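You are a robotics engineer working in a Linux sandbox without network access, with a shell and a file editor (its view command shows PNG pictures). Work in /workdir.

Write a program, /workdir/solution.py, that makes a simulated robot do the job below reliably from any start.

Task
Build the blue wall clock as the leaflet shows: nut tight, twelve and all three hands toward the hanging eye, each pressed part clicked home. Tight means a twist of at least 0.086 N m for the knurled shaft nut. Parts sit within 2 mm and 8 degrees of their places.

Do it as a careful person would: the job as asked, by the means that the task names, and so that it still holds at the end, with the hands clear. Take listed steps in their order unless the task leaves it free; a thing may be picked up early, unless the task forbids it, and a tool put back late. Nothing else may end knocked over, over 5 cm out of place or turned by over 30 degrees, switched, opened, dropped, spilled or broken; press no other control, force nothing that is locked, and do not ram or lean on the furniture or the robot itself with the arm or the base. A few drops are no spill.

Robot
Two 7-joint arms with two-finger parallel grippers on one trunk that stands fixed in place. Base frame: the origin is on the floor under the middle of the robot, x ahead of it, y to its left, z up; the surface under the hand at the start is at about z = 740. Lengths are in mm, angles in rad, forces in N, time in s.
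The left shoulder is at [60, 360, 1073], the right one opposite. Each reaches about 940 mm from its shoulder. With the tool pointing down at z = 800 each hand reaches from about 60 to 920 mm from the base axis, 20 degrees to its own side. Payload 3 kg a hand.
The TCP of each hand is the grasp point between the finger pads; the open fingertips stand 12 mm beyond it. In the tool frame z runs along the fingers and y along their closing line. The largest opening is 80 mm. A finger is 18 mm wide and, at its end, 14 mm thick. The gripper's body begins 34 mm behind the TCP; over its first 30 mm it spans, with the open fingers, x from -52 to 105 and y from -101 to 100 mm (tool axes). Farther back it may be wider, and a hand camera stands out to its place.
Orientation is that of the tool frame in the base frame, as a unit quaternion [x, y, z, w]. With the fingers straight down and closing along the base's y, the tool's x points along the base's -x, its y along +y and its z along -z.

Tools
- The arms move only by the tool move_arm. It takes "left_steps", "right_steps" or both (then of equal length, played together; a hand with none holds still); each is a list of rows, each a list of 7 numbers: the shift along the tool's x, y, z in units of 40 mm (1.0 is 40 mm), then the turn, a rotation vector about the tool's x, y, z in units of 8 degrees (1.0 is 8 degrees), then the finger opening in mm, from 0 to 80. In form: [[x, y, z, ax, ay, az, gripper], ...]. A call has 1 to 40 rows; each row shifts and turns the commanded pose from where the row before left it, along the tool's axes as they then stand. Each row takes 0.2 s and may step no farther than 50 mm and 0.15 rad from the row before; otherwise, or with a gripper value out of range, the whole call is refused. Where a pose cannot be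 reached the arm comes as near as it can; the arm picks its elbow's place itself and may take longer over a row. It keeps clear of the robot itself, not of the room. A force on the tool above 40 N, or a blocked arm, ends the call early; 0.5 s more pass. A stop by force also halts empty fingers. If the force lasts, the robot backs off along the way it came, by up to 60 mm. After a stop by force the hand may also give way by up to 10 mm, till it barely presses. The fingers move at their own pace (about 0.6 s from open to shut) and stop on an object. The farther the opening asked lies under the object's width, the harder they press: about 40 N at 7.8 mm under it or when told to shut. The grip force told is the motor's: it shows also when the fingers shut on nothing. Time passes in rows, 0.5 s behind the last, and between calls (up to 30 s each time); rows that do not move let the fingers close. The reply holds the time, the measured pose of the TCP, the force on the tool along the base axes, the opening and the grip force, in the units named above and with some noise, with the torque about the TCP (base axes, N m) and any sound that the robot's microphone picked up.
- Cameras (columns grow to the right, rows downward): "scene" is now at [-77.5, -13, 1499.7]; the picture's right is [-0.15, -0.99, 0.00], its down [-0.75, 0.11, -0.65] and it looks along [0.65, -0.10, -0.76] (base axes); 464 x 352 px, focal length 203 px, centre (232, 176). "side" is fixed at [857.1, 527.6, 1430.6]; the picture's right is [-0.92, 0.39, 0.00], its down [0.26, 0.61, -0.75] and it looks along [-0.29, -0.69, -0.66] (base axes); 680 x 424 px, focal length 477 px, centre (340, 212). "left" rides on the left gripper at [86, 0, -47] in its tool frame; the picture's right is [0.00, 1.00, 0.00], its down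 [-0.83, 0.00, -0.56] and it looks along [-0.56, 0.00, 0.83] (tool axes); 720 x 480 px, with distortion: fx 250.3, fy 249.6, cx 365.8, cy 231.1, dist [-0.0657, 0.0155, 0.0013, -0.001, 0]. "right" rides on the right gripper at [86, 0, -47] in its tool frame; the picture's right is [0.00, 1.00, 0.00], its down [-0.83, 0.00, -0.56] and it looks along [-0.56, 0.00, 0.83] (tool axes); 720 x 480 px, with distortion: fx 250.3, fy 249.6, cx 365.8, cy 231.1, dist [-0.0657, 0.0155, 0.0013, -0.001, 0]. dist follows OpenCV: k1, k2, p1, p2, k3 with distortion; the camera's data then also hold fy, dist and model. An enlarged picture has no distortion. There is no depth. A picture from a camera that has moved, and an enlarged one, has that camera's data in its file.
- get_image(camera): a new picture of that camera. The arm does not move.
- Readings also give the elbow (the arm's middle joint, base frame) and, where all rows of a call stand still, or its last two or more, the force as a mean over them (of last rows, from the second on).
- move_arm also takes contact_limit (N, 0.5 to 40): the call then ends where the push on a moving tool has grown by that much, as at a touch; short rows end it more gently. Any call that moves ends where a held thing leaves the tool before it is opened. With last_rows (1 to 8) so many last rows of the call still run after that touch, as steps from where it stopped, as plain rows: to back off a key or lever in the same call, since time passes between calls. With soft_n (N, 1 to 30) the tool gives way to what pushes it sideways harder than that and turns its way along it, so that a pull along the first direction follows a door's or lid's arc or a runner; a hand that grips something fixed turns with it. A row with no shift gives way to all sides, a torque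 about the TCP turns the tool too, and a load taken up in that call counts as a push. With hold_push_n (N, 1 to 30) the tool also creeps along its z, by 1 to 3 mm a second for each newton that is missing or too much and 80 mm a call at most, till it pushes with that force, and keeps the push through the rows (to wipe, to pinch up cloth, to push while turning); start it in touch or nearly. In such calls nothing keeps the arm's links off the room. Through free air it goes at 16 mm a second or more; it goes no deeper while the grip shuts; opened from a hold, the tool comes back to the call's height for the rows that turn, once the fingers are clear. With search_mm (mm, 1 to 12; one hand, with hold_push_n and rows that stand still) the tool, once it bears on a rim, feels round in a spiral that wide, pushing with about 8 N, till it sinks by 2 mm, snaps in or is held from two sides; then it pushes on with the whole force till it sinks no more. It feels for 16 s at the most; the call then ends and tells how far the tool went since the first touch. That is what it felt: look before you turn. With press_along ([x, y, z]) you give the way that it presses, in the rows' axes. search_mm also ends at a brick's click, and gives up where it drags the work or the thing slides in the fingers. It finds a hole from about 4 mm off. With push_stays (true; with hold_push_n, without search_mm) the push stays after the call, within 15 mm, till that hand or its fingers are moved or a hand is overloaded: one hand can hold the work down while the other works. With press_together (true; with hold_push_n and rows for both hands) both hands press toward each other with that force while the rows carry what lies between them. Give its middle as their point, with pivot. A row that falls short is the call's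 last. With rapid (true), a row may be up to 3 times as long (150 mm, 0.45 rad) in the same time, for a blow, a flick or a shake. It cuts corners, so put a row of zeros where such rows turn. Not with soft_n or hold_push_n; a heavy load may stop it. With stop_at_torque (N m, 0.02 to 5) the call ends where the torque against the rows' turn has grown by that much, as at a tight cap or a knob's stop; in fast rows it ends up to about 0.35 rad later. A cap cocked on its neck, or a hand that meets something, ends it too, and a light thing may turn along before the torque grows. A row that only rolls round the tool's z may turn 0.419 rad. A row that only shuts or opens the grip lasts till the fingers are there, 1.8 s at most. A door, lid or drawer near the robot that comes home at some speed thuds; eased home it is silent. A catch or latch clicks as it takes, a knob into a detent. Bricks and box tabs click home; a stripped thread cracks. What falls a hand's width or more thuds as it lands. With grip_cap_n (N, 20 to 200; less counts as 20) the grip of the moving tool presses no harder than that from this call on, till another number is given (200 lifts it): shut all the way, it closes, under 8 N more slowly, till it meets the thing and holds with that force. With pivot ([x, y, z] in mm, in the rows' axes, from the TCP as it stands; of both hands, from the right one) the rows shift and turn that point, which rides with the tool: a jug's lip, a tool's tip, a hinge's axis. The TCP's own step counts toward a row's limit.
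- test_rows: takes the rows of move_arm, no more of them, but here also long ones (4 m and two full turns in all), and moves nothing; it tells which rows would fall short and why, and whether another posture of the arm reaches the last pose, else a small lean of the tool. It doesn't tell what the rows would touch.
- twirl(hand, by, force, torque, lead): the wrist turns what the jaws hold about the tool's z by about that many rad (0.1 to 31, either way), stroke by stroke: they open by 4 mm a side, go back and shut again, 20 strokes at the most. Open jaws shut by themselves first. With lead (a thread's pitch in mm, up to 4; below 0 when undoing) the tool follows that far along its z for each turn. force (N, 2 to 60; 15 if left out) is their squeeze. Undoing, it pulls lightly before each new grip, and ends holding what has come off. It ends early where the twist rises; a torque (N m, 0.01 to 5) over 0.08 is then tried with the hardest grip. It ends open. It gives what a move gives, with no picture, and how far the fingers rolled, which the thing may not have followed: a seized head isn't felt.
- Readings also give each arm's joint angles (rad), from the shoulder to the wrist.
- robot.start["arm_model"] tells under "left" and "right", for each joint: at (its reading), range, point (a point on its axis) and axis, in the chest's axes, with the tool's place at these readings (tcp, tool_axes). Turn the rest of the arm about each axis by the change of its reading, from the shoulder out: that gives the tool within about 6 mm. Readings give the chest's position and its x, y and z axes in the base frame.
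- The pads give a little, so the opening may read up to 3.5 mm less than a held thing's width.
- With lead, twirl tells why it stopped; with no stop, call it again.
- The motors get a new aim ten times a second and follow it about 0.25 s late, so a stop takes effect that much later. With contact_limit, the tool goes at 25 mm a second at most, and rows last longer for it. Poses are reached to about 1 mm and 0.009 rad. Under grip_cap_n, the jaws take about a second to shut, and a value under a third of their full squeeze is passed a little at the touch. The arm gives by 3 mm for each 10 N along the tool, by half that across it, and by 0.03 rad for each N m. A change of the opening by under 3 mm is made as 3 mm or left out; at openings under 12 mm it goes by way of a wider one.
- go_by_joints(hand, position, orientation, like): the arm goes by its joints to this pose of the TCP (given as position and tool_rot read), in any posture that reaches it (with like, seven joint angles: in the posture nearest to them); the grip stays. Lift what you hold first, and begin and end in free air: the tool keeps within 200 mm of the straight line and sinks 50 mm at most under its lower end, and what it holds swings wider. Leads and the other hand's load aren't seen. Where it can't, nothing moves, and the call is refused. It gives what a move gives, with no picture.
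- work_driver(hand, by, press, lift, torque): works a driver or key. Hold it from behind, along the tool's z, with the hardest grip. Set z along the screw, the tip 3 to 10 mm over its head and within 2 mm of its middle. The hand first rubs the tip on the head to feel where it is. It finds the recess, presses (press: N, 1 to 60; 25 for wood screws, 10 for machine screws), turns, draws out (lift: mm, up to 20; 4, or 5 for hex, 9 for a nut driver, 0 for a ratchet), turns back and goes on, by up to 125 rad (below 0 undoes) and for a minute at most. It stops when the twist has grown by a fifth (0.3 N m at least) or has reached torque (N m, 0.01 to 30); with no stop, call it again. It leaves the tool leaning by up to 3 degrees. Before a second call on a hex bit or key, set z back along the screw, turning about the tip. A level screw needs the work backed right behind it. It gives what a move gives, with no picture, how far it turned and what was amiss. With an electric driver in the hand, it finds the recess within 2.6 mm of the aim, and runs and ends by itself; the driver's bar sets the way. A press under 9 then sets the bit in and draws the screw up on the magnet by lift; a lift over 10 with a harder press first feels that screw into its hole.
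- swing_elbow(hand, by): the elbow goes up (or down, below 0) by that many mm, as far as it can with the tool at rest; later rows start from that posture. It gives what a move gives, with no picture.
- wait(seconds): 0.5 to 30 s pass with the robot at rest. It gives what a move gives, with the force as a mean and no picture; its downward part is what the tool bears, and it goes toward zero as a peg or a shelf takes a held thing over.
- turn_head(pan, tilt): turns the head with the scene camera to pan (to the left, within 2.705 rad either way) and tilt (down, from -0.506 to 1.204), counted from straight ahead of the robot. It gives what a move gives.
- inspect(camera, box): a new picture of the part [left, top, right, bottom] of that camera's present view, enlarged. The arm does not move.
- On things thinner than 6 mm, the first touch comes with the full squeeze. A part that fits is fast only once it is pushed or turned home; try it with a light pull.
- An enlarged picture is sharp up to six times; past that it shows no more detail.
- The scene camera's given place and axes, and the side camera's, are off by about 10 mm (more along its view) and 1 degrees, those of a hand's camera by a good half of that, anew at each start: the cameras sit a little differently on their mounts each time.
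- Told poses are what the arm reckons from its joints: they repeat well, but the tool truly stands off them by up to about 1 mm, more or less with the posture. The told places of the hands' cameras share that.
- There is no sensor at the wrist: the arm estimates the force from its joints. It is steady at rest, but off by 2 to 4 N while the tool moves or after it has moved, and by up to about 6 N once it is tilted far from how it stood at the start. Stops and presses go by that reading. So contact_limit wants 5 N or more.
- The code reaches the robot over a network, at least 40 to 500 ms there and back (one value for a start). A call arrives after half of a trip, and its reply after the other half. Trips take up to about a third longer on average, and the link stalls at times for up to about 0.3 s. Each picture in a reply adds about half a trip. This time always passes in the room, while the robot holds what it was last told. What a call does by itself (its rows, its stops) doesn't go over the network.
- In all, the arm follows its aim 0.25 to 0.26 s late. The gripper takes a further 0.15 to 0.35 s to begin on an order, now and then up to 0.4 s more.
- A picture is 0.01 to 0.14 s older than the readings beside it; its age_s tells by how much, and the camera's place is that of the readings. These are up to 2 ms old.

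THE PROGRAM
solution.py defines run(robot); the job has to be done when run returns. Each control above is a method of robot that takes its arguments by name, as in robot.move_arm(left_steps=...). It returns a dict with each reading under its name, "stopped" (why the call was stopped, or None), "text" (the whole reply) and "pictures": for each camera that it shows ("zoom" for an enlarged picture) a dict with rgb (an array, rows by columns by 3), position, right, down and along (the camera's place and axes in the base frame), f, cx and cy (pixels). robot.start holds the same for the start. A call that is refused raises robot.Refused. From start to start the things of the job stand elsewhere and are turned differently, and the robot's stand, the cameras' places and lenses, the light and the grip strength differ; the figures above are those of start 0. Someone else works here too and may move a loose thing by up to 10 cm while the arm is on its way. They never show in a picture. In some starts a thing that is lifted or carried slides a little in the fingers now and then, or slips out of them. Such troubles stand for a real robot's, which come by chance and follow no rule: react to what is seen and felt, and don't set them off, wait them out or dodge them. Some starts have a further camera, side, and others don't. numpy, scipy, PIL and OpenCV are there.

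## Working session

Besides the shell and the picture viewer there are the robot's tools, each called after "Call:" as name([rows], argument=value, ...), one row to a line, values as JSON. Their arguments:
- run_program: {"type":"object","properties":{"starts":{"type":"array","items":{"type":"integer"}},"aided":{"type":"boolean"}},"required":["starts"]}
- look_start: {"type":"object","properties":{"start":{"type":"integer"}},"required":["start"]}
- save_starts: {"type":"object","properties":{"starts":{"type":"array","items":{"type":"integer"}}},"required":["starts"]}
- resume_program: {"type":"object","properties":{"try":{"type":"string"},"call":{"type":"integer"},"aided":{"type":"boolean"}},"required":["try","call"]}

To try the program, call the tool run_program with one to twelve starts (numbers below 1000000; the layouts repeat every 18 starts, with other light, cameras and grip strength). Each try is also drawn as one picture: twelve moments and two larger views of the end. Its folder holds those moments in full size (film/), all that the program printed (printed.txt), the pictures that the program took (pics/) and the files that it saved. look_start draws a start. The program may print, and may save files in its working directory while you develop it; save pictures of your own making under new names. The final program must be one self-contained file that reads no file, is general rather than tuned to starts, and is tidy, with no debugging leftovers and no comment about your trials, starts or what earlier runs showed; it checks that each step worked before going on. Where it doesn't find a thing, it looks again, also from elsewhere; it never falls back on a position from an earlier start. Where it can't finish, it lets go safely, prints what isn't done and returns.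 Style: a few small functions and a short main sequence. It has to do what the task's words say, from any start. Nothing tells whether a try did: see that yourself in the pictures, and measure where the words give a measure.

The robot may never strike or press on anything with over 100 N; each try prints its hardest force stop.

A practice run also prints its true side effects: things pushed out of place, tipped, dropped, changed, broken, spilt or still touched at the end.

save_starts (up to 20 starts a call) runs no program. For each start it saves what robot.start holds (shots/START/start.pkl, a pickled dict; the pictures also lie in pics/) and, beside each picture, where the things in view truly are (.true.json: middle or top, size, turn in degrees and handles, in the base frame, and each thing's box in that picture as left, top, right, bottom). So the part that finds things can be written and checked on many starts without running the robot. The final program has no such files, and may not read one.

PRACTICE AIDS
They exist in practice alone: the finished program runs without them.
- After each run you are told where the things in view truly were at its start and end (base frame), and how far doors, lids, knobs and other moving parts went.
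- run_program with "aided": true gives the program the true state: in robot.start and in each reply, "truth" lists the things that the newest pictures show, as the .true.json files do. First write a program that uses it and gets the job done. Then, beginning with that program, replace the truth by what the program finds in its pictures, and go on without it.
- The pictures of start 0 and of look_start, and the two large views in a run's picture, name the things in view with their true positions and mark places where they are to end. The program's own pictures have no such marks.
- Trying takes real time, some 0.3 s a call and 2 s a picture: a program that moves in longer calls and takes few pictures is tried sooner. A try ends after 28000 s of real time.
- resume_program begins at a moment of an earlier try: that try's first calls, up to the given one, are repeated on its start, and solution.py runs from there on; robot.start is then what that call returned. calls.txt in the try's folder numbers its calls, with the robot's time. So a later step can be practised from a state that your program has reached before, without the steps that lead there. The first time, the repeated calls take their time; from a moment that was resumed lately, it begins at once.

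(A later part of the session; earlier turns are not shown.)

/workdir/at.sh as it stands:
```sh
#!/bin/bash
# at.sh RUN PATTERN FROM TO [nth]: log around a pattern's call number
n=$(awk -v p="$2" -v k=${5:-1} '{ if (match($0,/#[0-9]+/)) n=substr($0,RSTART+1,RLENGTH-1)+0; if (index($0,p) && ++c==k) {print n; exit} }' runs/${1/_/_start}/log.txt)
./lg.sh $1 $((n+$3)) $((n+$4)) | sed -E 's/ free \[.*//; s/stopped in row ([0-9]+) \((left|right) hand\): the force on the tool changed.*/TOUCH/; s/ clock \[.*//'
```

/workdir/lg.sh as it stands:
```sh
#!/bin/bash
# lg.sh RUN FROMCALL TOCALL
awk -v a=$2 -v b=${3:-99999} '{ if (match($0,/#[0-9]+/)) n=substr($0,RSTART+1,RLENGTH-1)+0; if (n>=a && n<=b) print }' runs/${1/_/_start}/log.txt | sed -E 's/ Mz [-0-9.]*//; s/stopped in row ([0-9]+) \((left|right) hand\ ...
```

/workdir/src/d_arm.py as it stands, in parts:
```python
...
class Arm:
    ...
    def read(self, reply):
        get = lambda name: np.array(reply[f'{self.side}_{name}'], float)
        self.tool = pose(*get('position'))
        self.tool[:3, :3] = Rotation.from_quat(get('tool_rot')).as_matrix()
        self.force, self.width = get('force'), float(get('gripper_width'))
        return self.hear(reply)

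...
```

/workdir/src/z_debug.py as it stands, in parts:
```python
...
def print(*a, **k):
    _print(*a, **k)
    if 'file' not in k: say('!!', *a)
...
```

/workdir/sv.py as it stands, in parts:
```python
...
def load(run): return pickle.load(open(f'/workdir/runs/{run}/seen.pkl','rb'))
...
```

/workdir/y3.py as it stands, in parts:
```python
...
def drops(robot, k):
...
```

```bash
cd /workdir && ./at.sh 020_123 "build_in long hand" 0 75 | cut -c1-190
```

```text
see#603 check short hand [636.15 -42.14 772.99 | -89.8] q0.56 d[0.37 0.85 -1.77 | -0.4]
   check z -0.57
   sounds short hand ['snap', 'snap']
==== #603 build_in long hand
  #604 r [678.5 -41.8 879.1 | 0.3] w16.7/16 g0 F -1.5 -0.2 -1.4
see#605 see_clock dial [635.48 -41.97 765.62 | -89.4] q0.75 d[0.2 0.18 -0.14 | 0.0]
==== #605 grab long hand
  #606 r [522.3 -264.2 837.5 | 7.6] w23.6/24 g0 F -0.1 1.4 1.0
see#607 sight_up long hand [446.5 -271.28 759.66 | -81.8] q1.0 d[-1.72 -0.55 0.74 | 0.5]
  #608 r [447.1 -271.7 795.6 | 8.1] w23.6/24 g0 F 0.5 0.1 -1.2
see#609 sight_up long hand [446.66 -271.45 759.77 | -81.9] q0.96 d[0.2 0.13 0.11 | -0.0]
  #610 r [447.1 -271.5 787.2 | 8.1] w23.6/24 g0 F -1.4 -0.4 -1.5
  #611 r [445.8 -271.6 785.2 | 8.1] w23.6/24 g0 F -1.0 -1.5 -0.3
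  #612 r [446.9 -271.3 785.3 | 8.1] w23.6/24 g0 F -1.0 -0.4 -1.3
  #613 r [446.6 -271.9 772.7 | 8.1] w23.6/24 g0 F -1.3 1.4 1.6 contact=8
  #614 r [446.7 -271.8 772.7 | 8.1] w9.0/0 g33 F -1.3 1.3 1.7 grip_ca=200.0
  #615 r [446.7 -271.8 772.7 | 8.1] w9.0/0 g33 F -1.3 1.3 1.6
   grabbed [446.52 -271.43 759.91 | -81.9] cost 48 right
hand#616 long hand [0.21 -0.01 -13.58 | -90.1 0.1 0.5] q0.87 was [-0.1 0.44 -12.79 | -90.0]
  #617 r [446.5 -271.5 774.4 | 8.1] w0.0/0 g26 F -0.9 0.3 -0.2  | stopped in row 2 (right hand): the force on the tool passed its limit at 40 N (the readings are from after the stop)
!! long hand: it has left the fingers
==== #617 recover long hand
  #618 r [446.9 -271.7 774.2 | 8.1] w0.0/0 g26 F 0.0 0.4 0.2 seconds=0.6
  #619 r [446.9 -271.6 774.3 | 8.1] w0.0/0 g26 F -0.1 0.4 0.2
  #620 r [446.9 -271.7 774.3 | 8.1] w5.9/6 g0 F 0.0 0.4 0.3
  #621 r [446.8 -271.9 809.1 | 8.1] w5.9/6 g0 F -0.3 0.8 0.0
  #622 r [447.1 -272.1 1009.7 | 0.0 14.9 0.1] w5.9/6 g0 F -0.8 -1.1 -0.8
likely#623 long hand r130 [(0.53, 447, -272), (0.46, 485, -266), (0.31, 329, -372), (0.3, 329, -400), (0.28, 330, -344), (0.28, 330, -330)]
see#624 seek long hand [447.38 -271.39 756.15 | -84.6 5.4 1.3] q1.0 d[-1.27 0.52 -3.85 | -4.6 5.4 1.3]
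   truth [('short clock hand', [650.0, -42.0, 775.0], -90.0, 0), ('long clock hand', [470.0, -269.0, 760.0], -85.0, 0), ('sweep hand', [474.0, -323.0, 761.0], -82.0, 0)]
  #625 r [679.1 -41.4 878.7 | 0.5] w5.9/6 g0 F -1.5 0.4 -0.5
see#626 see_clock dial [635.17 -41.61 765.44 | -89.4] q0.77 d[-0.36 -0.31 -0.18 | -0.0]
==== #626 grab long hand
  #627 r [523.8 -266.3 831.6 | 5.3] w23.9/24 g0 F 0.9 1.4 0.2
see#628 sight_up long hand [446.24 -271.32 760.31 | -84.7 0.8 -1.8] q1.0 d[-0.56 -1.03 4.15 | 0.0 -4.6 -3.1]
  #629 r [446.7 -271.4 803.4 | 5.3] w23.9/24 g0 F 0.5 0.3 0.6
see#630 sight_up long hand [446.74 -271.03 759.92 | -84.6] q0.99 d[-0.24 0.54 -0.38 | -0.0 -0.4 1.9]
  #631 r [446.2 -271.6 788.5 | 5.3] w23.9/24 g0 F 0.3 -0.4 0.7
  #632 r [446.3 -271.6 786.6 | 5.3] w23.9/24 g0 F -0.1 0.2 -0.4
  #633 r [446.6 -271.5 785.5 | 5.3] w23.9/24 g0 F -1.9 0.0 -0.9
  #634 r [446.1 -271.4 772.9 | 5.3] w23.9/24 g0 F -0.9 0.1 1.9 contact=8
  #635 r [446.2 -271.3 773.0 | 5.4] w9.0/0 g33 F -0.3 0.1 1.1 grip_ca=200.0
  #636 r [446.1 -271.3 773.0 | 5.4] w9.0/0 g33 F -0.3 0.3 1.1
   grabbed [446.22 -271.12 760.48 | -84.8] cost 364 right
hand#637 long hand [0.64 -0.01 -13.64 | -90.0 0.0 0.5] q0.87 was [0.16 0.12 -12.52 | -90.2]
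  #638 r [445.9 -271.0 774.4 | 5.4] w0.0/0 g25 F -0.6 -0.2 0.7  | stopped in row 2 (right hand): the force on the tool passed its limit at 40 N (the readings are from after the stop)
!! long hand: it has left the fingers
==== #638 recover long hand
  #639 r [446.0 -271.0 774.2 | 5.4] w0.0/0 g26 F -0.7 -0.1 1.5 seconds=0.6
  #640 r [446.0 -271.0 774.2 | 5.4] w0.0/0 g25 F -0.6 0.1 1.5
  #641 r [446.0 -271.0 774.2 | 5.4] w5.9/6 g0 F -0.3 -0.2 0.2
  #642 r [446.0 -271.0 809.2 | 5.4] w5.9/6 g0 F -1.7 -0.7 -0.5
  #643 r [447.0 -271.3 1009.6 | -0.3 15.1 -0.1] w5.9/6 g0 F -0.5 0.5 -0.2
likely#644 long hand r130 [(0.54, 447, -269), (0.47, 485, -268), (0.37, 465, -267), (0.3, 328, -372), (0.29, 328, -344), (0.29, 328, -394)]
see#645 seek long hand [447.76 -271.29 757.45 | -84.8 -5.1 0.6] q1.0 d[1.39 0.15 -2.55 | 5.2 -5.1 0.6]
   truth [('short clock hand', [650.0, -42.0, 775.0], -90.0, 0), ('long clock hand', [470.0, -269.0, 760.0], -85.0, 0), ('sweep hand', [474.0, -323.0, 761.0], -82.0, 0)]
  #646 r [678.4 -40.4 879.5 | 0.9] w5.9/6 g0 F -1.1 0.5 0.1
see#647 see_clock dial [634.97 -41.59 765.29 | -89.4] q0.75 d[-0.03 -0.2 -0.16 | -0.0]
==== #647 grab long hand
  #648 r [522.8 -265.7 835.5 | 4.9] w23.9/24 g0 F -1.0 0.5 0.1
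see#649 sight_up long hand [446.87 -271.18 759.13 | -84.8 -6.7 0.4] q1.0 d[-0.04 -0.86 1.71 | 0.1 -1.7 -0.1]
  #650 r [446.3 -269.6 800.3 | 5.3 -0.4 -6.7] w23.9/24 g0 F -0.4 -1.1 0.4
see#651 sight_up long hand [446.93 -272.0 759.36 | -84.9] q0.97 d[0.85 -0.01 0.13 | -0.2 7.1 -0.5]
  #652 r [447.6 -271.1 788.2 | 5.3 -0.4 -6.6] w23.9/24 g0 F -1.0 1.0 0.3
  #653 r [446.4 -271.2 785.0 | 5.4 -0.4 -6.6] w23.9/24 g0 F 0.4 0.8 -0.4
  #654 r [447.3 -272.1 784.7 | 5.3 -0.4 -6.6] w23.9/24 g0 F -0.2 0.6 -0.6
  #655 r [447.1 -272.8 772.1 | 5.3 -0.4 -6.6] w23.9/24 g0 F 0.7 -0.9 -0.2 contact=8
  #656 r [447.1 -272.8 772.1 | 5.3 -0.4 -6.6] w9.6/0 g33 F 0.6 -1.1 -0.2 grip_ca=200.0
  #657 r [447.1 -272.8 772.1 | 5.3 -0.4 -6.6] w9.6/0 g33 F 0.7 -1.1 -0.3
   grabbed [446.93 -272.0 759.36 | -84.9] cost 64 right
hand#658 long hand [-0.18 2.26 -12.57 | -90.2 6.6 -0.4] q0.11 was [-0.18 2.26 -12.57 | -90.2 6.6 -0.4]
  #659 r [447.3 -271.8 780.8 | 5.4 -0.4 -6.6] w9.6/0 g32 F -1.2 0.9 -0.7
==== #659 insert long hand
  #660 r [635.6 -43.5 806.6 | 0.6 -0.5 -6.8] w9.6/0 g32 F -1.2 0.2 0.3
see#661 see_clock dial [635.41 -42.44 765.7 | -89.3] q0.69 d[0.86 0.43 0.41 | 0.1]
hand#662 long hand [-0.18 2.26 -12.57 | -90.2 6.6 -0.4] q0.06 was [-0.18 2.26 -12.57 | -90.2 6.6 -0.4]
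  #663 r [635.4 -42.9 798.5 | 0.7 -0.5 -6.7] w9.6/0 g32 F 0.3 0.1 -0.3
   off after settle [-0.25 -0.08 8.98 | -0.2]
  #664 r [635.4 -42.6 788.4 | 0.8 -0.8 -6.4] w9.3/0 g33 F 0.3 0.6 0.3 hold_pu=8 search_=3 | the right tool went since the first touch: [-0.2, -0.3, -2.4] | heard: snap | stopped in row 5 (ri
   off after stay [-0.6 -0.03 -1.12 | -0.1]
   off after press [-0.6 -0.03 -1.12 | -0.1]
  #665 r [635.4 -42.6 788.4 | 0.8 -0.8 -6.4] w9.3/0 g34 F -0.4 0.3 0.1
  #666 r [635.4 -42.6 788.4 | 0.8 -0.8 -6.4] w15.5/15 g0 F 0.1 0.5 -0.3
  #667 r [635.7 -42.8 824.2 | 0.7 -0.8 -6.4] w15.5/15 g0 F 0.3 0.2 -0.6
==== #667 fasten long hand
==== #667 check long hand
see#668 see_clock dial [635.14 -43.24 766.07 | -89.7] q0.71 d[0.87 -0.29 0.39 | -0.4]
see#669 check long hand [636.07 -43.55 776.13 | -86.5] q0.46 d[0.31 0.93 -2.24 | 3.2]
   check z -1.04
   sounds long hand ['snap']
==== #669 build_in sweep hand
  #670 r [678.3 -42.6 879.2 | 0.3] w15.5/15 g0 F 0.5 -0.1 0.0
see#671 see_clock dial [635.02 -43.66 765.53 | -89.8] q0.76 d[0.42 -0.12 -0.54 | -0.0]
==== #671 grab sweep hand
  #672 r [530.8 -316.9 837.2 | 8.0] w24.5/24 g0 F 0.5 0.9 0.1
see#673 sight_up sweep hand [454.65 -328.62 761.23 | -80.8] q0.97 d[2.36 0.12 1.21 | 1.0]
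  #674 r [455.4 -328.7 796.6 | 9.1] w24.5/24 g0 F -0.6 -0.2 0.3
see#675 sight_up sweep hand [454.66 -328.75 759.41 | -80.8] q0.92 d[0.13 -0.01 -1.81 | 0.0]
  #676 r [454.4 -328.5 787.7 | 9.1] w24.5/24 g0 F -0.2 0.1 0.2
  #677 r [454.5 -328.4 784.9 | 9.1] w24.5/24 g0 F -1.4 0.3 0.4
  #678 r [454.6 -328.7 772.0 | 9.1] w24.5/24 g0 F -0.8 0.2 0.9 contact=8
```

```bash
cd /workdir; ls runs/020_start123 | head -20
```

```text
calls.txt
film
film.png
log.txt
pics
printed.txt
seen.pkl
solution.py
states.pkl
```

```bash
cd /workdir && python3 - <<'E'
import glob,re
for f in sorted(glob.glob('runs/0[12][09]_start*/log.txt')):
    L=open(f).read().split('\n')
    for i,l in enumerate(L):
        m=re.match(r'hand#(\d+) (short|long|sweep) hand (\[.*?\]) q(\S+)',l)
        if m and 'grabbed' in L[i-1]:
            tcp=re.search(r'\[(\S+) (\S+) (\S+) \|.*?\] w(\S+?)/',L[i-2])
            g=re.search(r'grabbed \[(\S+) (\S+) (\S+)',L[i-1])
            nxt=L[i+1]
            print(f[5:-8],m.group(2),'tcp',tcp.group(3),'w',tcp.group(4),'foot',g.group(3),'inhand',m.group(3).split('|')[0],'q',m.group(4),'LOST' if 'stopped' in nxt or 'w0.0' in nxt else '')
E
```

```text
019_start10 short tcp 772.60 w 10.6 foot 760.24 inhand [-0.48 -0.08 -12.17  q 0.84 
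019_start10 long tcp 772.20 w 9.1 foot 759.76 inhand [0.30 -0.04 -12.82  q 0.89 
019_start10 sweep tcp 772.30 w 7.7 foot 760.09 inhand [0.18 0.02 -12.84  q 0.71 
019_start11 short tcp 772.10 w 10.3 foot 759.51 inhand [-1.25 0.11 -11.75  q 0.85 
019_start11 long tcp 772.20 w 9.0 foot 759.74 inhand [-0.03 0.04 -12.65  q 0.89 
019_start11 sweep tcp 772.70 w 7.6 foot 760.00 inhand [-0.07 -0.05 -13.12  q 0.75 
019_start12 short tcp 771.90 w 10.4 foot 759.63 inhand [-1.26 0.05 -11.81  q 0.85 
019_start12 long tcp 771.70 w 8.9 foot 759.54 inhand [0.73 0.07 -12.52  q 0.81 
019_start12 sweep tcp 772.40 w 7.4 foot 759.76 inhand [-0.26 -0.01 -13.05  q 0.74 
020_start109 short tcp 771.90 w 10.5 foot 759.47 inhand [-1.61 -0.02 -11.31  q 0.85 
020_start109 short tcp 774.40 w 10.5 foot 761.55 inhand [-1.09 -0.05 -12.07  q 0.87 
020_start110 short tcp 771.90 w 10.6 foot 759.19 inhand [-0.05 0.10 -12.01  q 0.68 
020_start110 long tcp 771.30 w 9.1 foot 759.17 inhand [0.49 -0.15 -11.86  q 0.79 
020_start110 sweep tcp 771.30 w 7.4 foot 759.38 inhand [0.01 -0.07 -12.29  q 0.82 
020_start113 short tcp 772.10 w 10.6 foot 759.80 inhand [-0.20 0.02 -11.95  q 0.82 
020_start113 long tcp 772.40 w 9.0 foot 759.43 inhand [0.18 -0.01 -12.96  q 0.86 
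020_start113 long tcp 752.40 w 9.1 foot 739.96 inhand [-0.15 0.07 -12.46  q 0.90 
020_start113 sweep tcp 771.90 w 7.7 foot 759.75 inhand [0.67 0.07 -12.72  q 0.69 
020_start114 short tcp 771.90 w 10.4 foot 759.75 inhand [-0.16 -0.07 -11.41  q 0.84 
020_start114 long tcp 772.40 w 9.0 foot 760.22 inhand [0.25 -0.12 -12.61  q 0.77 
020_start114 sweep tcp 772.00 w 7.6 foot 759.71 inhand [0.37 -0.04 -12.32  q 0.71 
020_start116 short tcp 771.50 w 10.4 foot 759.62 inhand [-0.69 -0.04 -11.25  q 0.84 
020_start116 long tcp 771.90 w 9.0 foot 759.86 inhand [0.95 -0.02 -12.58  q 0.94 
020_start116 sweep tcp 772.90 w 7.6 foot 760.01 inhand [0.66 0.03 -13.37  q 0.75 
020_start122 short tcp 772.20 w 10.5 foot 759.81 inhand [-0.83 0.10 -12.15  q 0.75 
020_start122 long tcp 771.70 w 9.0 foot 759.60 inhand [0.35 0.04 -12.28  q 0.79 
020_start122 sweep tcp 772.10 w 7.5 foot 759.57 inhand [-0.27 0.07 -12.38  q 0.50 
020_start123 short tcp 772.40 w 10.5 foot 759.98 inhand [-1.08 -0.06 -11.99  q 0.85 
020_start123 long tcp 772.70 w 9.0 foot 759.91 inhand [0.21 -0.01 -13.58  q 0.87 LOST
020_start123 long tcp 773.00 w 9.0 foot 760.48 inhand [0.64 -0.01 -13.64  q 0.87 LOST
020_start123 long tcp 772.10 w 9.6 foot 759.36 inhand [-0.18 2.26 -12.57  q 0.11 
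020_start123 sweep tcp 772.10 w 7.8 foot 759.41 inhand [0.76 -0.03 -13.00  q 0.75 
020_start125 short tcp 773.60 w 10.6 foot 760.84 inhand [-0.99 -0.06 -12.27  q 0.85 
020_start125 long tcp 773.10 w 9.1 foot 760.77 inhand [0.52 -0.11 -12.43  q 0.81 
020_start125 sweep tcp 772.80 w 7.7 foot 760.72 inhand [0.60 -0.03 -12.22  q 0.71 
```

```bash
cd /workdir && python3 - <<'E'
import glob,re
for f in sorted(glob.glob('runs/0[12][09]_start*/log.txt')):
    L=open(f).read().split('\n'); on=False; out=[]
    for l in L:
        if 'screw_down' in l: on=True; out.append('\n  '+f[5:-8])
        if on and 'check z' in l: out.append(l.strip()); on=False
        if on:
            m=re.search(r'#\d+ t\S+ . \[\S+ \S+ (\S+) \|.*w(\S+?)/(\d+).* F \S+ \S+ (\S+) Mz (\S+) (\S*)',l)
            if m and 'hold_pu' in l: out.append('%.1f'%(float(m.group(1))-770))
            elif m and m.group(3)=='28' and out[-1]!='|': out.append('|')
    print(' '.join(out),end='')
E
echo; ./at.sh 020_110 "screw_down" -3 22 | cut -c1-170
```

```text
  019_start10 | 11.2 11.0 10.8 10.5 10.2 | 11.3 11.1 10.9 10.7 10.6 | 11.5 11.5 11.0 10.9 11.0 | 11.8 11.6 11.4 11.2 10.9 | 11.6 11.4 11.1 11.2 10.9 | 11.9 11.7 11.3 11.1 11.0 | 12.1 11.9 11.7 11.4 11.2 | 11.6 11.1 8.8 check z 1.57
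  019_start11 | 12.3 12.1 12.0 11.8 11.4 | 12.4 12.3 12.0 11.9 11.9 | 11.8 11.4 11.3 11.4 11.1 | 12.1 12.0 11.8 11.6 11.5 | 12.2 12.0 11.7 11.6 11.5 | 12.3 12.2 12.0 11.9 11.8 | 12.3 12.2 12.0 11.8 11.6 | 11.6 11.5 9.7 check z 0.21
  019_start12 | 11.9 11.8 11.6 11.5 11.3 | 11.6 11.4 11.2 11.1 10.9 | 11.9 11.7 11.5 11.3 11.0 | 11.7 11.5 11.2 10.8 10.5 | 11.2 10.9 10.6 10.5 10.3 | 11.3 11.1 11.1 10.9 10.6 | 11.3 11.2 10.9 10.7 10.6 | 11.6 10.8 8.9 | check z 1.57
  020_start109 | 11.4 11.0 10.7 10.4 10.0 | 11.5 11.2 10.9 10.4 9.9 check z 5.02
  020_start110 | 11.4 11.2 11.1 10.9 11.0 | 12.0 11.9 11.7 11.6 11.5 | 11.6 11.4 11.3 11.1 11.0 | 11.9 11.7 11.6 11.6 11.4 | 12.0 11.8 11.7 11.5 11.3 | 10.9 10.7 10.6 10.5 10.2 | 11.7 11.3 11.4 11.0 10.6 | 11.8 11.2 9.4 check z 1.20
  020_start113 | 11.8 11.6 11.3 11.3 11.1 | 11.4 11.2 11.1 10.8 10.4 | 11.3 11.1 11.0 10.8 10.7 | 12.2 11.7 11.7 11.3 11.0 | 11.2 11.0 10.7 10.7 10.4 | 11.4 11.1 10.8 10.5 10.4 | 11.5 11.1 10.9 10.7 10.4 | 11.9 11.4 8.7 | check z 0.89
  020_start114 | 12.0 12.0 12.1 11.7 11.9 | 12.9 12.9 12.8 12.9 12.8 | 12.3 12.4 12.4 12.4 12.4 | 12.1 12.2 12.3 12.4 12.2 | 12.8 12.9 13.2 13.2 13.1 | 12.5 12.5 12.5 12.3 12.2 | 12.5 12.5 12.7 12.7 12.7 | 12.7 12.5 10.8 | check z 1.41
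  020_start116 | 11.5 11.2 11.1 10.8 10.4 | 12.1 12.0 11.8 11.7 11.3 | 12.1 11.9 11.7 11.6 11.4 | 12.0 11.8 11.9 11.7 11.5 | 11.6 11.4 11.1 10.7 10.4 | 11.1 10.9 10.4 10.0 9.8 | 11.7 11.5 11.3 11.1 10.7 | 11.6 11.4 9.3 check z 1.38
  020_start121 | 11.3 10.9 10.6 10.2 9.9 | 10.9 10.7 10.2 9.9 9.5 | 10.9 10.3 9.9 9.7 9.2 check z 4.03
  020_start122 | 10.9 10.9 10.9 11.0 10.9 | 12.4 12.3 12.3 12.2 12.2 | 11.9 11.8 11.9 11.8 11.5 | 12.2 12.1 12.1 12.1 12.0 | 11.9 11.8 11.9 11.9 11.8 | 12.0 12.0 11.9 11.9 11.9 | 11.8 11.8 11.7 11.6 11.6 | 12.1 12.0 10.1 | check z 1.62
  020_start123 | 11.9 11.8 11.8 11.6 11.4 | 12.5 12.4 12.2 12.1 11.9 | 12.4 12.3 11.8 11.6 11.5 | 12.3 12.2 12.1 11.7 11.4 | 12.3 12.1 12.1 11.9 11.6 | 12.4 12.2 12.0 11.5 11.3 | 11.9 11.8 11.4 11.3 11.0 | 12.2 11.8 9.2 check z 1.24
  020_start125 | 12.9 13.0 13.2 13.3 13.3 | 13.9 14.2 14.2 14.3 14.4 | 14.2 14.2 14.3 14.3 14.4 | 13.4 13.6 13.7 13.7 13.5 | 13.5 13.7 13.8 13.9 13.7 | 12.9 13.3 13.5 13.5 13.6 | 14.0 14.2 14.1 14.2 14.1 | 13.2 13.3 10.3 check z 1.30
  #262 l [691.6 208.0 781.4 | -17.1] w22.8/23 g0 F 1.3 0.5 2.3
  #263 l [691.6 208.2 815.4 | -17.1] w22.8/23 g0 F 0.0 0.9 0.4
==== #263 fasten nut
==== #263 check nut
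see#264 see_clock dial [691.19 208.11 765.67 | 89.1] q0.99 d[0.22 0.13 -0.08 | 0.5]
see#265 check nut [689.8 208.71 772.01 | 89.1] q0.94 d[0.58 1.4 2.39 | -0.0]
   check z 5.54
==== #265 screw_down nut
  #266 l [691.8 208.2 784.9 | 86.6] w27.6/28 g0 F 0.0 1.8 0.8
  #267 l [691.8 207.7 782.3 | 86.5] w27.6/28 g0 F 0.3 2.2 2.7
  #268 l [690.8 208.2 781.4 | 86.5] w27.6/28 g0 F 1.0 1.0 1.9
  #269 l [690.8 208.2 781.4 | 86.5] w16.8/0 g39 F 1.2 1.1 1.6 grip_ca=200
  #270 l [690.9 208.1 781.4 | 86.5] w16.8/0 g39 F -2.6 2.2 9.9 hold_pu=10
  #271 l [691.0 208.0 781.2 | 11.4] w16.8/0 g39 F -3.4 2.7 8.9 hold_pu=10
see#272 see_clock dial [691.22 207.91 765.88 | 89.1] q0.93 d[-0.15 -0.14 0.22 | 35.0]
  #273 l [690.9 207.9 781.1 | -63.6] w16.8/0 g39 F -1.4 2.3 10.7 hold_pu=10
see#274 see_clock dial [691.09 207.72 765.98 | 89.1] q0.95 d[-0.23 -0.01 0.1 | 35.0]
  #275 l [690.8 207.9 780.9 | -138.3] w16.8/0 g39 F -2.6 4.5 11.1 hold_pu=10
see#276 see_clock dial [690.95 207.84 765.96 | 89.1] q0.97 d[0.02 0.18 -0.03 | 35.0]
  #277 l [690.8 208.2 781.0 | 146.4] w16.8/0 g39 F -0.6 2.7 11.2 hold_pu=10
see#278 see_clock dial [690.97 208.21 766.12 | 89.0] q0.97 d[0.31 0.2 0.16 | 34.9]
  #279 l [690.8 208.2 781.0 | 146.4] w16.8/0 g39 F -0.5 2.7 11.1
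  #280 l [690.8 208.2 781.0 | 146.4] w16.8/0 g39 F 2.0 1.5 5.2
  #281 l [691.4 208.5 781.7 | 146.4] w16.8/0 g39 F 1.2 0.3 1.1
  #282 l [691.3 208.3 781.5 | 146.4] w27.8/28 g0 F 0.8 0.7 1.3
  #283 l [691.5 208.6 785.9 | 86.6] w27.8/28 g0 F -0.2 0.6 0.2
  #284 l [690.5 208.6 782.6 | 86.5] w27.8/28 g0 F -0.1 0.9 1.5
  #285 l [690.6 208.7 781.8 | 86.5] w27.8/28 g0 F 0.0 0.6 1.1
  #286 l [690.8 208.7 782.0 | 86.4] w16.8/0 g39 F 0.9 1.0 1.5 grip_ca=200
  #287 l [690.8 208.7 782.0 | 86.4] w16.8/0 g39 F -4.1 2.2 11.5 hold_pu=10
```

```bash
cd /workdir && ./at.sh 020_108 "insert brass" 0 22 | cut -c1-170; grep -A9 "insert brass" runs/020_start*/log.txt | grep "off after lower"; grep -A9 "insert rubber" runs/020_start*/log.txt | grep "off after lower"; grep -A9 "insert nut" runs/020_start*/log.txt | grep "off after lower"
```

```text
  #227 r [559.9 115.7 776.2 | 45.0] w19.0/0 g21 F 0.2 1.1 -0.6
==== #227 insert brass washer
  #228 r [737.5 -13.3 806.0 | 29.7] w19.0/0 g20 F -0.4 1.6 0.4
see#229 see_clock dial [737.19 -13.75 766.33 | -105.5] q0.9 d[0.69 0.09 0.22 | 0.0]
hand#230 brass washer [0.0 -0.03 -6.96 | -0.0] q0.95 was [-0.03 -0.03 -6.99 | -0.0]
  #231 r [737.9 -12.7 791.8 | 29.7] w19.0/0 g20 F -1.8 0.2 1.6
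  #232 r [737.6 -12.9 791.3 | 29.7] w19.0/0 g20 F -1.8 0.5 1.4
   off after settle [-0.38 0.14 18.15 | 135.1]
  #233 r [737.1 -12.8 779.4 | 29.7] w19.0/0 g20 F -0.9 0.8 2.0 contact=6 | TOUCH
   off after lower [-0.35 -0.37 6.25 | 135.1]
  #234 r [737.2 -12.9 779.5 | 29.7] w19.0/0 g20 F -1.1 0.6 1.9
  #235 r [737.2 -12.9 779.6 | 29.7] w25.0/25 g0 F -1.0 0.7 1.8
  #236 r [737.1 -13.3 813.8 | 29.7] w25.0/25 g0 F -0.7 0.9 -0.9
==== #236 fasten brass washer
==== #236 check brass washer
see#237 see_clock dial [737.11 -13.72 766.07 | -105.5] q0.98 d[0.53 -0.12 0.08 | -0.1]
see#238 check brass washer [738.13 -12.86 764.45 | -105.5] q0.24 d[-1.1 0.75 -6.32 | 0.0]
  #239 r [749.1 -6.4 881.2 | 29.7] w25.0/25 g0 F -1.5 -0.3 -0.2
see#240 see_clock dial [737.59 -12.95 766.45 | -105.6] q1.0 d[-0.87 0.25 0.38 | -0.0]
see#241 check brass washer [738.65 -12.0 776.39 | -105.6] q0.31 d[-1.2 0.77 5.24 | -0.0]
!! brass washer: it is not seen in its seat
==== #241 recover brass washer
  #242 r [749.1 -6.6 880.7 | 29.7] w25.0/25 g0 F -1.6 -0.4 -0.5 seconds=0.6
  #243 r [749.1 -6.6 880.7 | 29.7] w25.0/25 g0 F -1.6 -0.5 -0.5
  #244 r [749.1 -6.6 880.7 | 29.7] w31.0/31 g0 F -1.6 -0.3 -0.5
  #245 r [749.7 -6.6 915.2 | 29.5] w31.0/31 g0 F -1.8 1.5 -0.6
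  #246 r [629.4 -68.1 1010.7 | -0.3 14.8 -0.1] w31.0/31 g0 F -0.5 -0.2 0.7
likely#247 brass washer r130 [(0.59, 815, 43), (0.35, 867, 62), (0.29, 823, -36), (0.23, 730, -55), (0.23, 754, 30), (0.22, 786, -25)]
see#248 seek brass washer [807.98 40.42 761.7 | 1.0 37.1 1.7] q0.33 d[-7.13 -2.77 1.7 | 1.0 37.1 1.7]
see#249 seek brass washer [837.01 57.89 793.12 | -0.0 38.3 0.1] q0.26 d[-30.11 -4.3 33.12 | -0.0 38.3 0.1]
runs/020_start108/log.txt-   off after lower [-0.35 -0.37 6.25 | 135.1 0.4 -0.0]
runs/020_start109/log.txt-   off after lower [0.14 -0.26 4.81 | 44.8 -0.0 -0.6]
runs/020_start110/log.txt-   off after lower [0.24 0.23 4.71 | -104.9 0.0 -0.0]
runs/020_start113/log.txt-   off after lower [0.53 0.45 4.85 | 75.1 -0.6 0.1]
runs/020_start116/log.txt-   off after lower [-0.59 0.11 4.79 | -164.8 -0.3 -0.3]
runs/020_start121/log.txt-   off after lower [0.06 0.50 5.15 | 75.2 -0.2 0.1]
runs/020_start122/log.txt-   off after lower [0.01 0.35 5.32 | -120.0 -0.4 -0.2]
runs/020_start123/log.txt-   off after lower [0.53 -0.30 5.32 | 44.8 -0.2 -0.3]
runs/020_start125/log.txt-   off after lower [-0.55 -0.28 5.77 | 74.9 0.4 0.1]
runs/020_start108/log.txt-   off after lower [-0.15 0.38 4.97 | 134.9 -0.7 0.1]
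runs/020_start114/log.txt-   off after lower [0.33 0.49 10.70 | 45.2 0.1 -0.4]
runs/020_start116/log.txt-   off after lower [-0.12 -0.12 5.60 | -164.9 0.3 0.6]
runs/020_start121/log.txt-   off after lower [-0.13 -0.25 4.88 | -105.1 0.7 -0.4]
runs/020_start122/log.txt-   off after lower [-0.38 0.11 5.36 | 59.9 -0.2 -1.2]
runs/020_start123/log.txt-   off after lower [0.16 -0.30 4.28 | 44.9 -0.4 0.2]
runs/020_start125/log.txt-   off after lower [-0.02 -0.14 5.10 | 75.1 -0.5 0.6]
runs/020_start109/log.txt-   off after lower [0.16 -0.41 5.04 | 44.8 -0.5 -0.3]
runs/020_start110/log.txt-   off after lower [0.25 0.00 5.14 | -105.1 -0.4 0.2]
runs/020_start113/log.txt-   off after lower [-0.33 0.52 4.90 | 74.9 -1.1 -0.0]
runs/020_start114/log.txt-   off after lower [-0.52 0.57 5.55 | 44.9 -0.3 -0.3]
runs/020_start116/log.txt-   off after lower [0.09 -0.61 4.73 | -164.8 -0.7 0.3]
runs/020_start121/log.txt-   off after lower [-0.29 0.12 4.58 | 75.2 -0.4 0.0]
runs/020_start122/log.txt-   off after lower [0.67 0.38 4.82 | 60.1 -0.8 -0.2]
runs/020_start123/log.txt-   off after lower [-0.31 -0.35 4.79 | 44.9 -1.1 -0.4]
runs/020_start125/log.txt-   off after lower [-0.05 0.03 4.79 | 75.3 -0.3 -0.5]
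```

View /workdir/start0/pics/000_side.png

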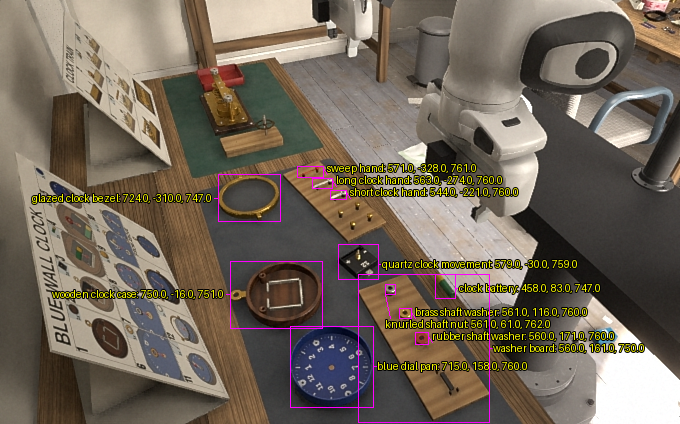

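```bash
cd /workdir && cat replay.py sh.py; python3 - <<'E'
import pickle,numpy as np
for k in (1,3,7,8,9):
    D=pickle.load(open(f'runs/019_start{k}/drops.pkl','rb'))
    for r in D:
        t=r['truth']; print(k,r['name'],np.round(np.array(t['centre'])[:2]-r['near'][:2]),t['centre'],'tilt',t['tilt'],'yaw',t['yaw'],t['foot_top_z'],r['calls'])
print(t)
E
```

```text
# offline check of sight_up's pieces and seek's spot on stored pictures
from sv import *
class A:
    def __init__(s,run,e): s.v=vw(run,e); s.tool=e['tool']; s.mount=e['mount']
    def look(s,*a): return None
    def view(s,p): return s.v
if __name__=='__main__':
  for run,call,name,doubt in (('019_start14',29,'battery',6),('019_start14',116,'battery',6),('019_start2',247,'brass washer',22),('019_start14',164,'battery',22)):
    e=[e for e in load(run) if e['call']==call][-1]; p=P[name]; p.doubt=doubt; t0=time.time()
    m,q,_=spot(A(run,e),p,e['guess'],6,12); print(run,call,m[:3,3].round(1),round(math.degrees(math.atan2(m[1,0],m[0,0]))),round(lean_of(m)),round(q,2),round(time.time()-t0,1))
# sh.py RUN call[,call..] [width] -> /tmp/a.png : seen entries drawn
import sys
from sv import *
import lib
def show(run,calls,size=520,crop=60,raw=False):
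    S=load(run); ims=[]
    for c in calls:
        e=[e for e in S if e['call']==c][-1]; v=vw(run,e)
        if raw or e['kind']=='wide':
            im=np.clip(v.rgb,0,255).astype(np.uint8); im=cv2.resize(im,None,fx=size/im.shape[1],fy=size/im.shape[1],interpolation=cv2.INTER_AREA)
        else: im=lib.draw(v,e['m'],P[e['name']].edges,crop,size)
        im=im.copy(); cv2.putText(im,f"{run[4:]} #{c} {e['name']} {e['agree']:.2f}",(4,14),0,.45,(255,255,0),1); ims.append(im)
    return ims
if __name__=='__main__':
    ims=[]; size=int(sys.argv[1]); cols=int(sys.argv[2])
    for a in sys.argv[3:]:
        run,cs=a.split(':'); raw=run.endswith('r'); run=run.rstrip('r'); run=run.replace('_','_start')
        ims+=show(run,[int(c) for c in cs.split(',')],size,raw=raw)
    H=max(i.shape[0] for i in ims); W=max(i.shape[1] for i in ims); rows=-(-len(ims)//cols)
    out=np.zeros((rows*H,cols*W,3),np.uint8)
    for k,i in enumerate(ims): out[k//cols*H:k//cols*H+i.shape[0],k%cols*W:k%cols*W+i.shape[1]]=i
    Image.fromarray(out).save('/tmp/a.png')
1 rubber washer [-12.  14.] [506.0, 167.0, 750.0] tilt 0 yaw -88.0 [749.0, 751.0] [95, 96, 98, 100, 102]
1 nut [-16.  12.] [601.0, 27.0, 755.0] tilt 0 yaw -88.0 [752.0, 758.0] [149, 150, 152, 154, 156]
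1 stud at 12 [ 3. -4.] [453.0, -45.0, 765.0] tilt 49 yaw -100.0 [757.0, 774.0] [191, 192, 194, 196, 198]
1 stud at 3 [-36.  11.] [584.0, 11.0, 750.0] tilt 90 yaw -119.0 [744.0, 757.0] [212, 213, 215, 217, 219]
1 short hand [15. -2.] [460.0, -143.0, 760.0] tilt 0 yaw -96.0 [759.0, 762.0] [233, 234, 236, 238, 240]
1 stud at 6 [  2. -12.] [494.0, -82.0, 754.0] tilt 180 yaw -167.0 [749.0, 760.0] [275, 276, 278, 280, 282]
1 long hand [ -6. -43.] [513.0, -154.0, 749.0] tilt 175 yaw 75.0 [745.0, 753.0] [298, 299, 301, 303, 305]
1 stud at 9 [36.  7.] [554.0, -33.0, 744.0] tilt 49 yaw 116.0 [736.0, 753.0] [319, 320, 322, 324, 326]
1 sweep hand [  4. -24.] [508.0, -185.0, 751.0] tilt 0 yaw -94.0 [749.0, 753.0] [341, 342, 344, 346, 348]
1 bezel [-41.  68.] [648.0, -228.0, 747.0] tilt 0 yaw 120.0 [740.0, 755.0] [409, 410, 412, 414, 416]
3 brass washer [-0.  1.] [407.0, 141.0, 760.0] tilt 0 yaw -90.0 [759.0, 760.0] [88, 89, 91, 93, 95]
3 rubber washer [ 0. -0.] [407.0, 195.0, 760.0] tilt 0 yaw -90.0 [759.0, 761.0] [129, 130, 132, 134, 136]
3 nut [-21.  10.] [499.0, 38.0, 766.0] tilt 0 yaw -90.0 [763.0, 769.0] [171, 172, 174, 176, 178]
3 stud at 12 [ -1. -10.] [441.0, -88.0, 745.0] tilt 180 yaw -52.0 [740.0, 751.0] [213, 214, 216, 218, 220]
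3 stud at 3 [ 2. -4.] [358.0, -194.0, 761.0] tilt 0 yaw -89.0 [756.0, 767.0] [233, 234, 236, 238, 240]
3 short hand [15.  4.] [429.0, -181.0, 750.0] tilt 1 yaw -79.0 [749.0, 752.0] [256, 257, 259, 261, 263]
3 stud at 6 [ 2. -0.] [455.0, -89.0, 745.0] tilt 90 yaw -23.0 [738.0, 753.0] [300, 301, 303, 305, 307]
3 long hand [23.  4.] [404.0, -295.0, 760.0] tilt 0 yaw -79.0 [759.0, 762.0] [320, 321, 323, 325, 327]
3 stud at 9 [10. -2.] [503.0, -71.0, 745.0] tilt 180 yaw -26.0 [740.0, 751.0] [362, 363, 365, 367, 369]
3 sweep hand [19.  4.] [411.0, -350.0, 761.0] tilt 0 yaw -78.0 [759.0, 763.0] [382, 383, 385, 387, 389]
3 bezel [ 6. 62.] [569.0, -209.0, 747.0] tilt 0 yaw -92.0 [740.0, 755.0] [424, 425, 427, 429, 431]
7 brass washer [-24.  20.] [476.0, 134.0, 741.0] tilt 0 yaw -90.0 [740.0, 741.0] [88, 89, 91, 93, 95]
7 stud at 12 [-16. -29.] [527.0, -7.0, 745.0] tilt 90 yaw -46.0 [738.0, 753.0] [167, 168, 170, 172, 174]
7 stud at 3 [-17. -16.] [495.0, 0.0, 745.0] tilt 180 yaw -66.0 [740.0, 751.0] [188, 189, 191, 193, 195]
7 short hand [14.  1.] [390.0, -140.0, 760.0] tilt 0 yaw -86.0 [759.0, 762.0] [209, 210, 212, 214, 216]
7 stud at 6 [-4.  2.] [416.0, -86.0, 761.0] tilt 0 yaw -86.0 [756.0, 767.0] [250, 251, 253, 255, 257]
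7 long hand [  4. -21.] [538.0, -34.0, 741.0] tilt 0 yaw -86.0 [740.0, 743.0] [271, 272, 274, 276, 278]
7 stud at 9 [-2.  2.] [414.0, -43.0, 763.0] tilt 41 yaw -113.0 [754.0, 772.0] [316, 317, 319, 321, 323]
7 sweep hand [15. -7.] [536.0, -56.0, 741.0] tilt 176 yaw 80.0 [737.0, 746.0] [337, 338, 340, 342, 344]
7 bezel [ 65. -41.] [638.0, -77.0, 747.0] tilt 0 yaw -169.0 [740.0, 755.0] [359, 360, 362, 364, 366]
8 brass washer [0. 2.] [436.0, 347.0, 760.0] tilt 0 yaw -100.0 [759.0, 760.0] [88, 89, 91, 93, 95]
8 rubber washer [-31.  36.] [619.0, 194.0, 741.0] tilt 180 yaw -171.0 [740.0, 742.0] [130, 131, 133, 135, 137]
8 nut [1. 1.] [426.0, 292.0, 762.0] tilt 0 yaw -100.0 [759.0, 764.0] [151, 152, 154, 156, 158]
8 stud at 12 [-18.   0.] [587.0, 121.0, 745.0] tilt 180 yaw -87.0 [740.0, 751.0] [195, 196, 198, 200, 202]
8 stud at 3 [-41. -24.] [600.0, 90.0, 745.0] tilt 180 yaw 52.0 [740.0, 751.0] [217, 218, 220, 222, 224]
8 short hand [ 6. -6.] [475.0, 26.0, 750.0] tilt 0 yaw -95.0 [749.0, 752.0] [239, 240, 242, 244, 246]
8 bezel [ 74. -45.] [743.0, -74.0, 747.0] tilt 0 yaw 157.0 [740.0, 755.0] [328, 329, 331]
9 brass washer [  9. -11.] [658.0, 57.0, 751.0] tilt 147 yaw 169.0 [743.0, 759.0] [126, 127, 129, 131, 133]
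9 rubber washer [-0. -1.] [502.0, 264.0, 761.0] tilt 8 yaw -80.0 [758.0, 764.0] [147, 148, 150, 152, 154]
9 nut [-9. 13.] [595.0, 106.0, 743.0] tilt 0 yaw -80.0 [740.0, 746.0] [168, 169, 171, 173, 175]
9 stud at 12 [-17. -19.] [647.0, 3.0, 749.0] tilt 49 yaw 21.0 [740.0, 758.0] [210, 211, 213, 215, 217]
9 stud at 3 [-8. -4.] [613.0, 15.0, 744.0] tilt 49 yaw -92.0 [736.0, 753.0] [231, 232, 234, 236, 238]
9 short hand [-30. -17.] [639.0, 1.0, 750.0] tilt 56 yaw -146.0 [743.0, 756.0] [253, 254, 256, 258, 260]
9 stud at 6 [-16.   6.] [648.0, 36.0, 752.0] tilt 136 yaw -75.0 [743.0, 760.0] [274, 275, 277, 279, 281]
9 long hand [  8. -15.] [678.0, -5.0, 752.0] tilt 163 yaw 138.0 [744.0, 760.0] [295, 296, 298, 300, 302]
9 stud at 9 [-5.  2.] [559.0, 46.0, 761.0] tilt 0 yaw -90.0 [756.0, 767.0] [315, 316, 318, 320, 322]
9 sweep hand [  9. -14.] [566.0, -127.0, 751.0] tilt 0 yaw -91.0 [749.0, 753.0] [337, 338, 340, 342, 344]
9 bezel [20. 52.] [695.0, -120.0, 747.0] tilt 0 yaw 75.0 [740.0, 755.0] [385, 386, 388, 390, 392]
{'name': 'glazed clock bezel', 'centre': [695.0, -120.0, 747.0], 'size': [166.0, 134.0, 14.0], 'yaw': 75.0, 'tilt': 0, 'foot_top_z': [740.0, 755.0]}
```

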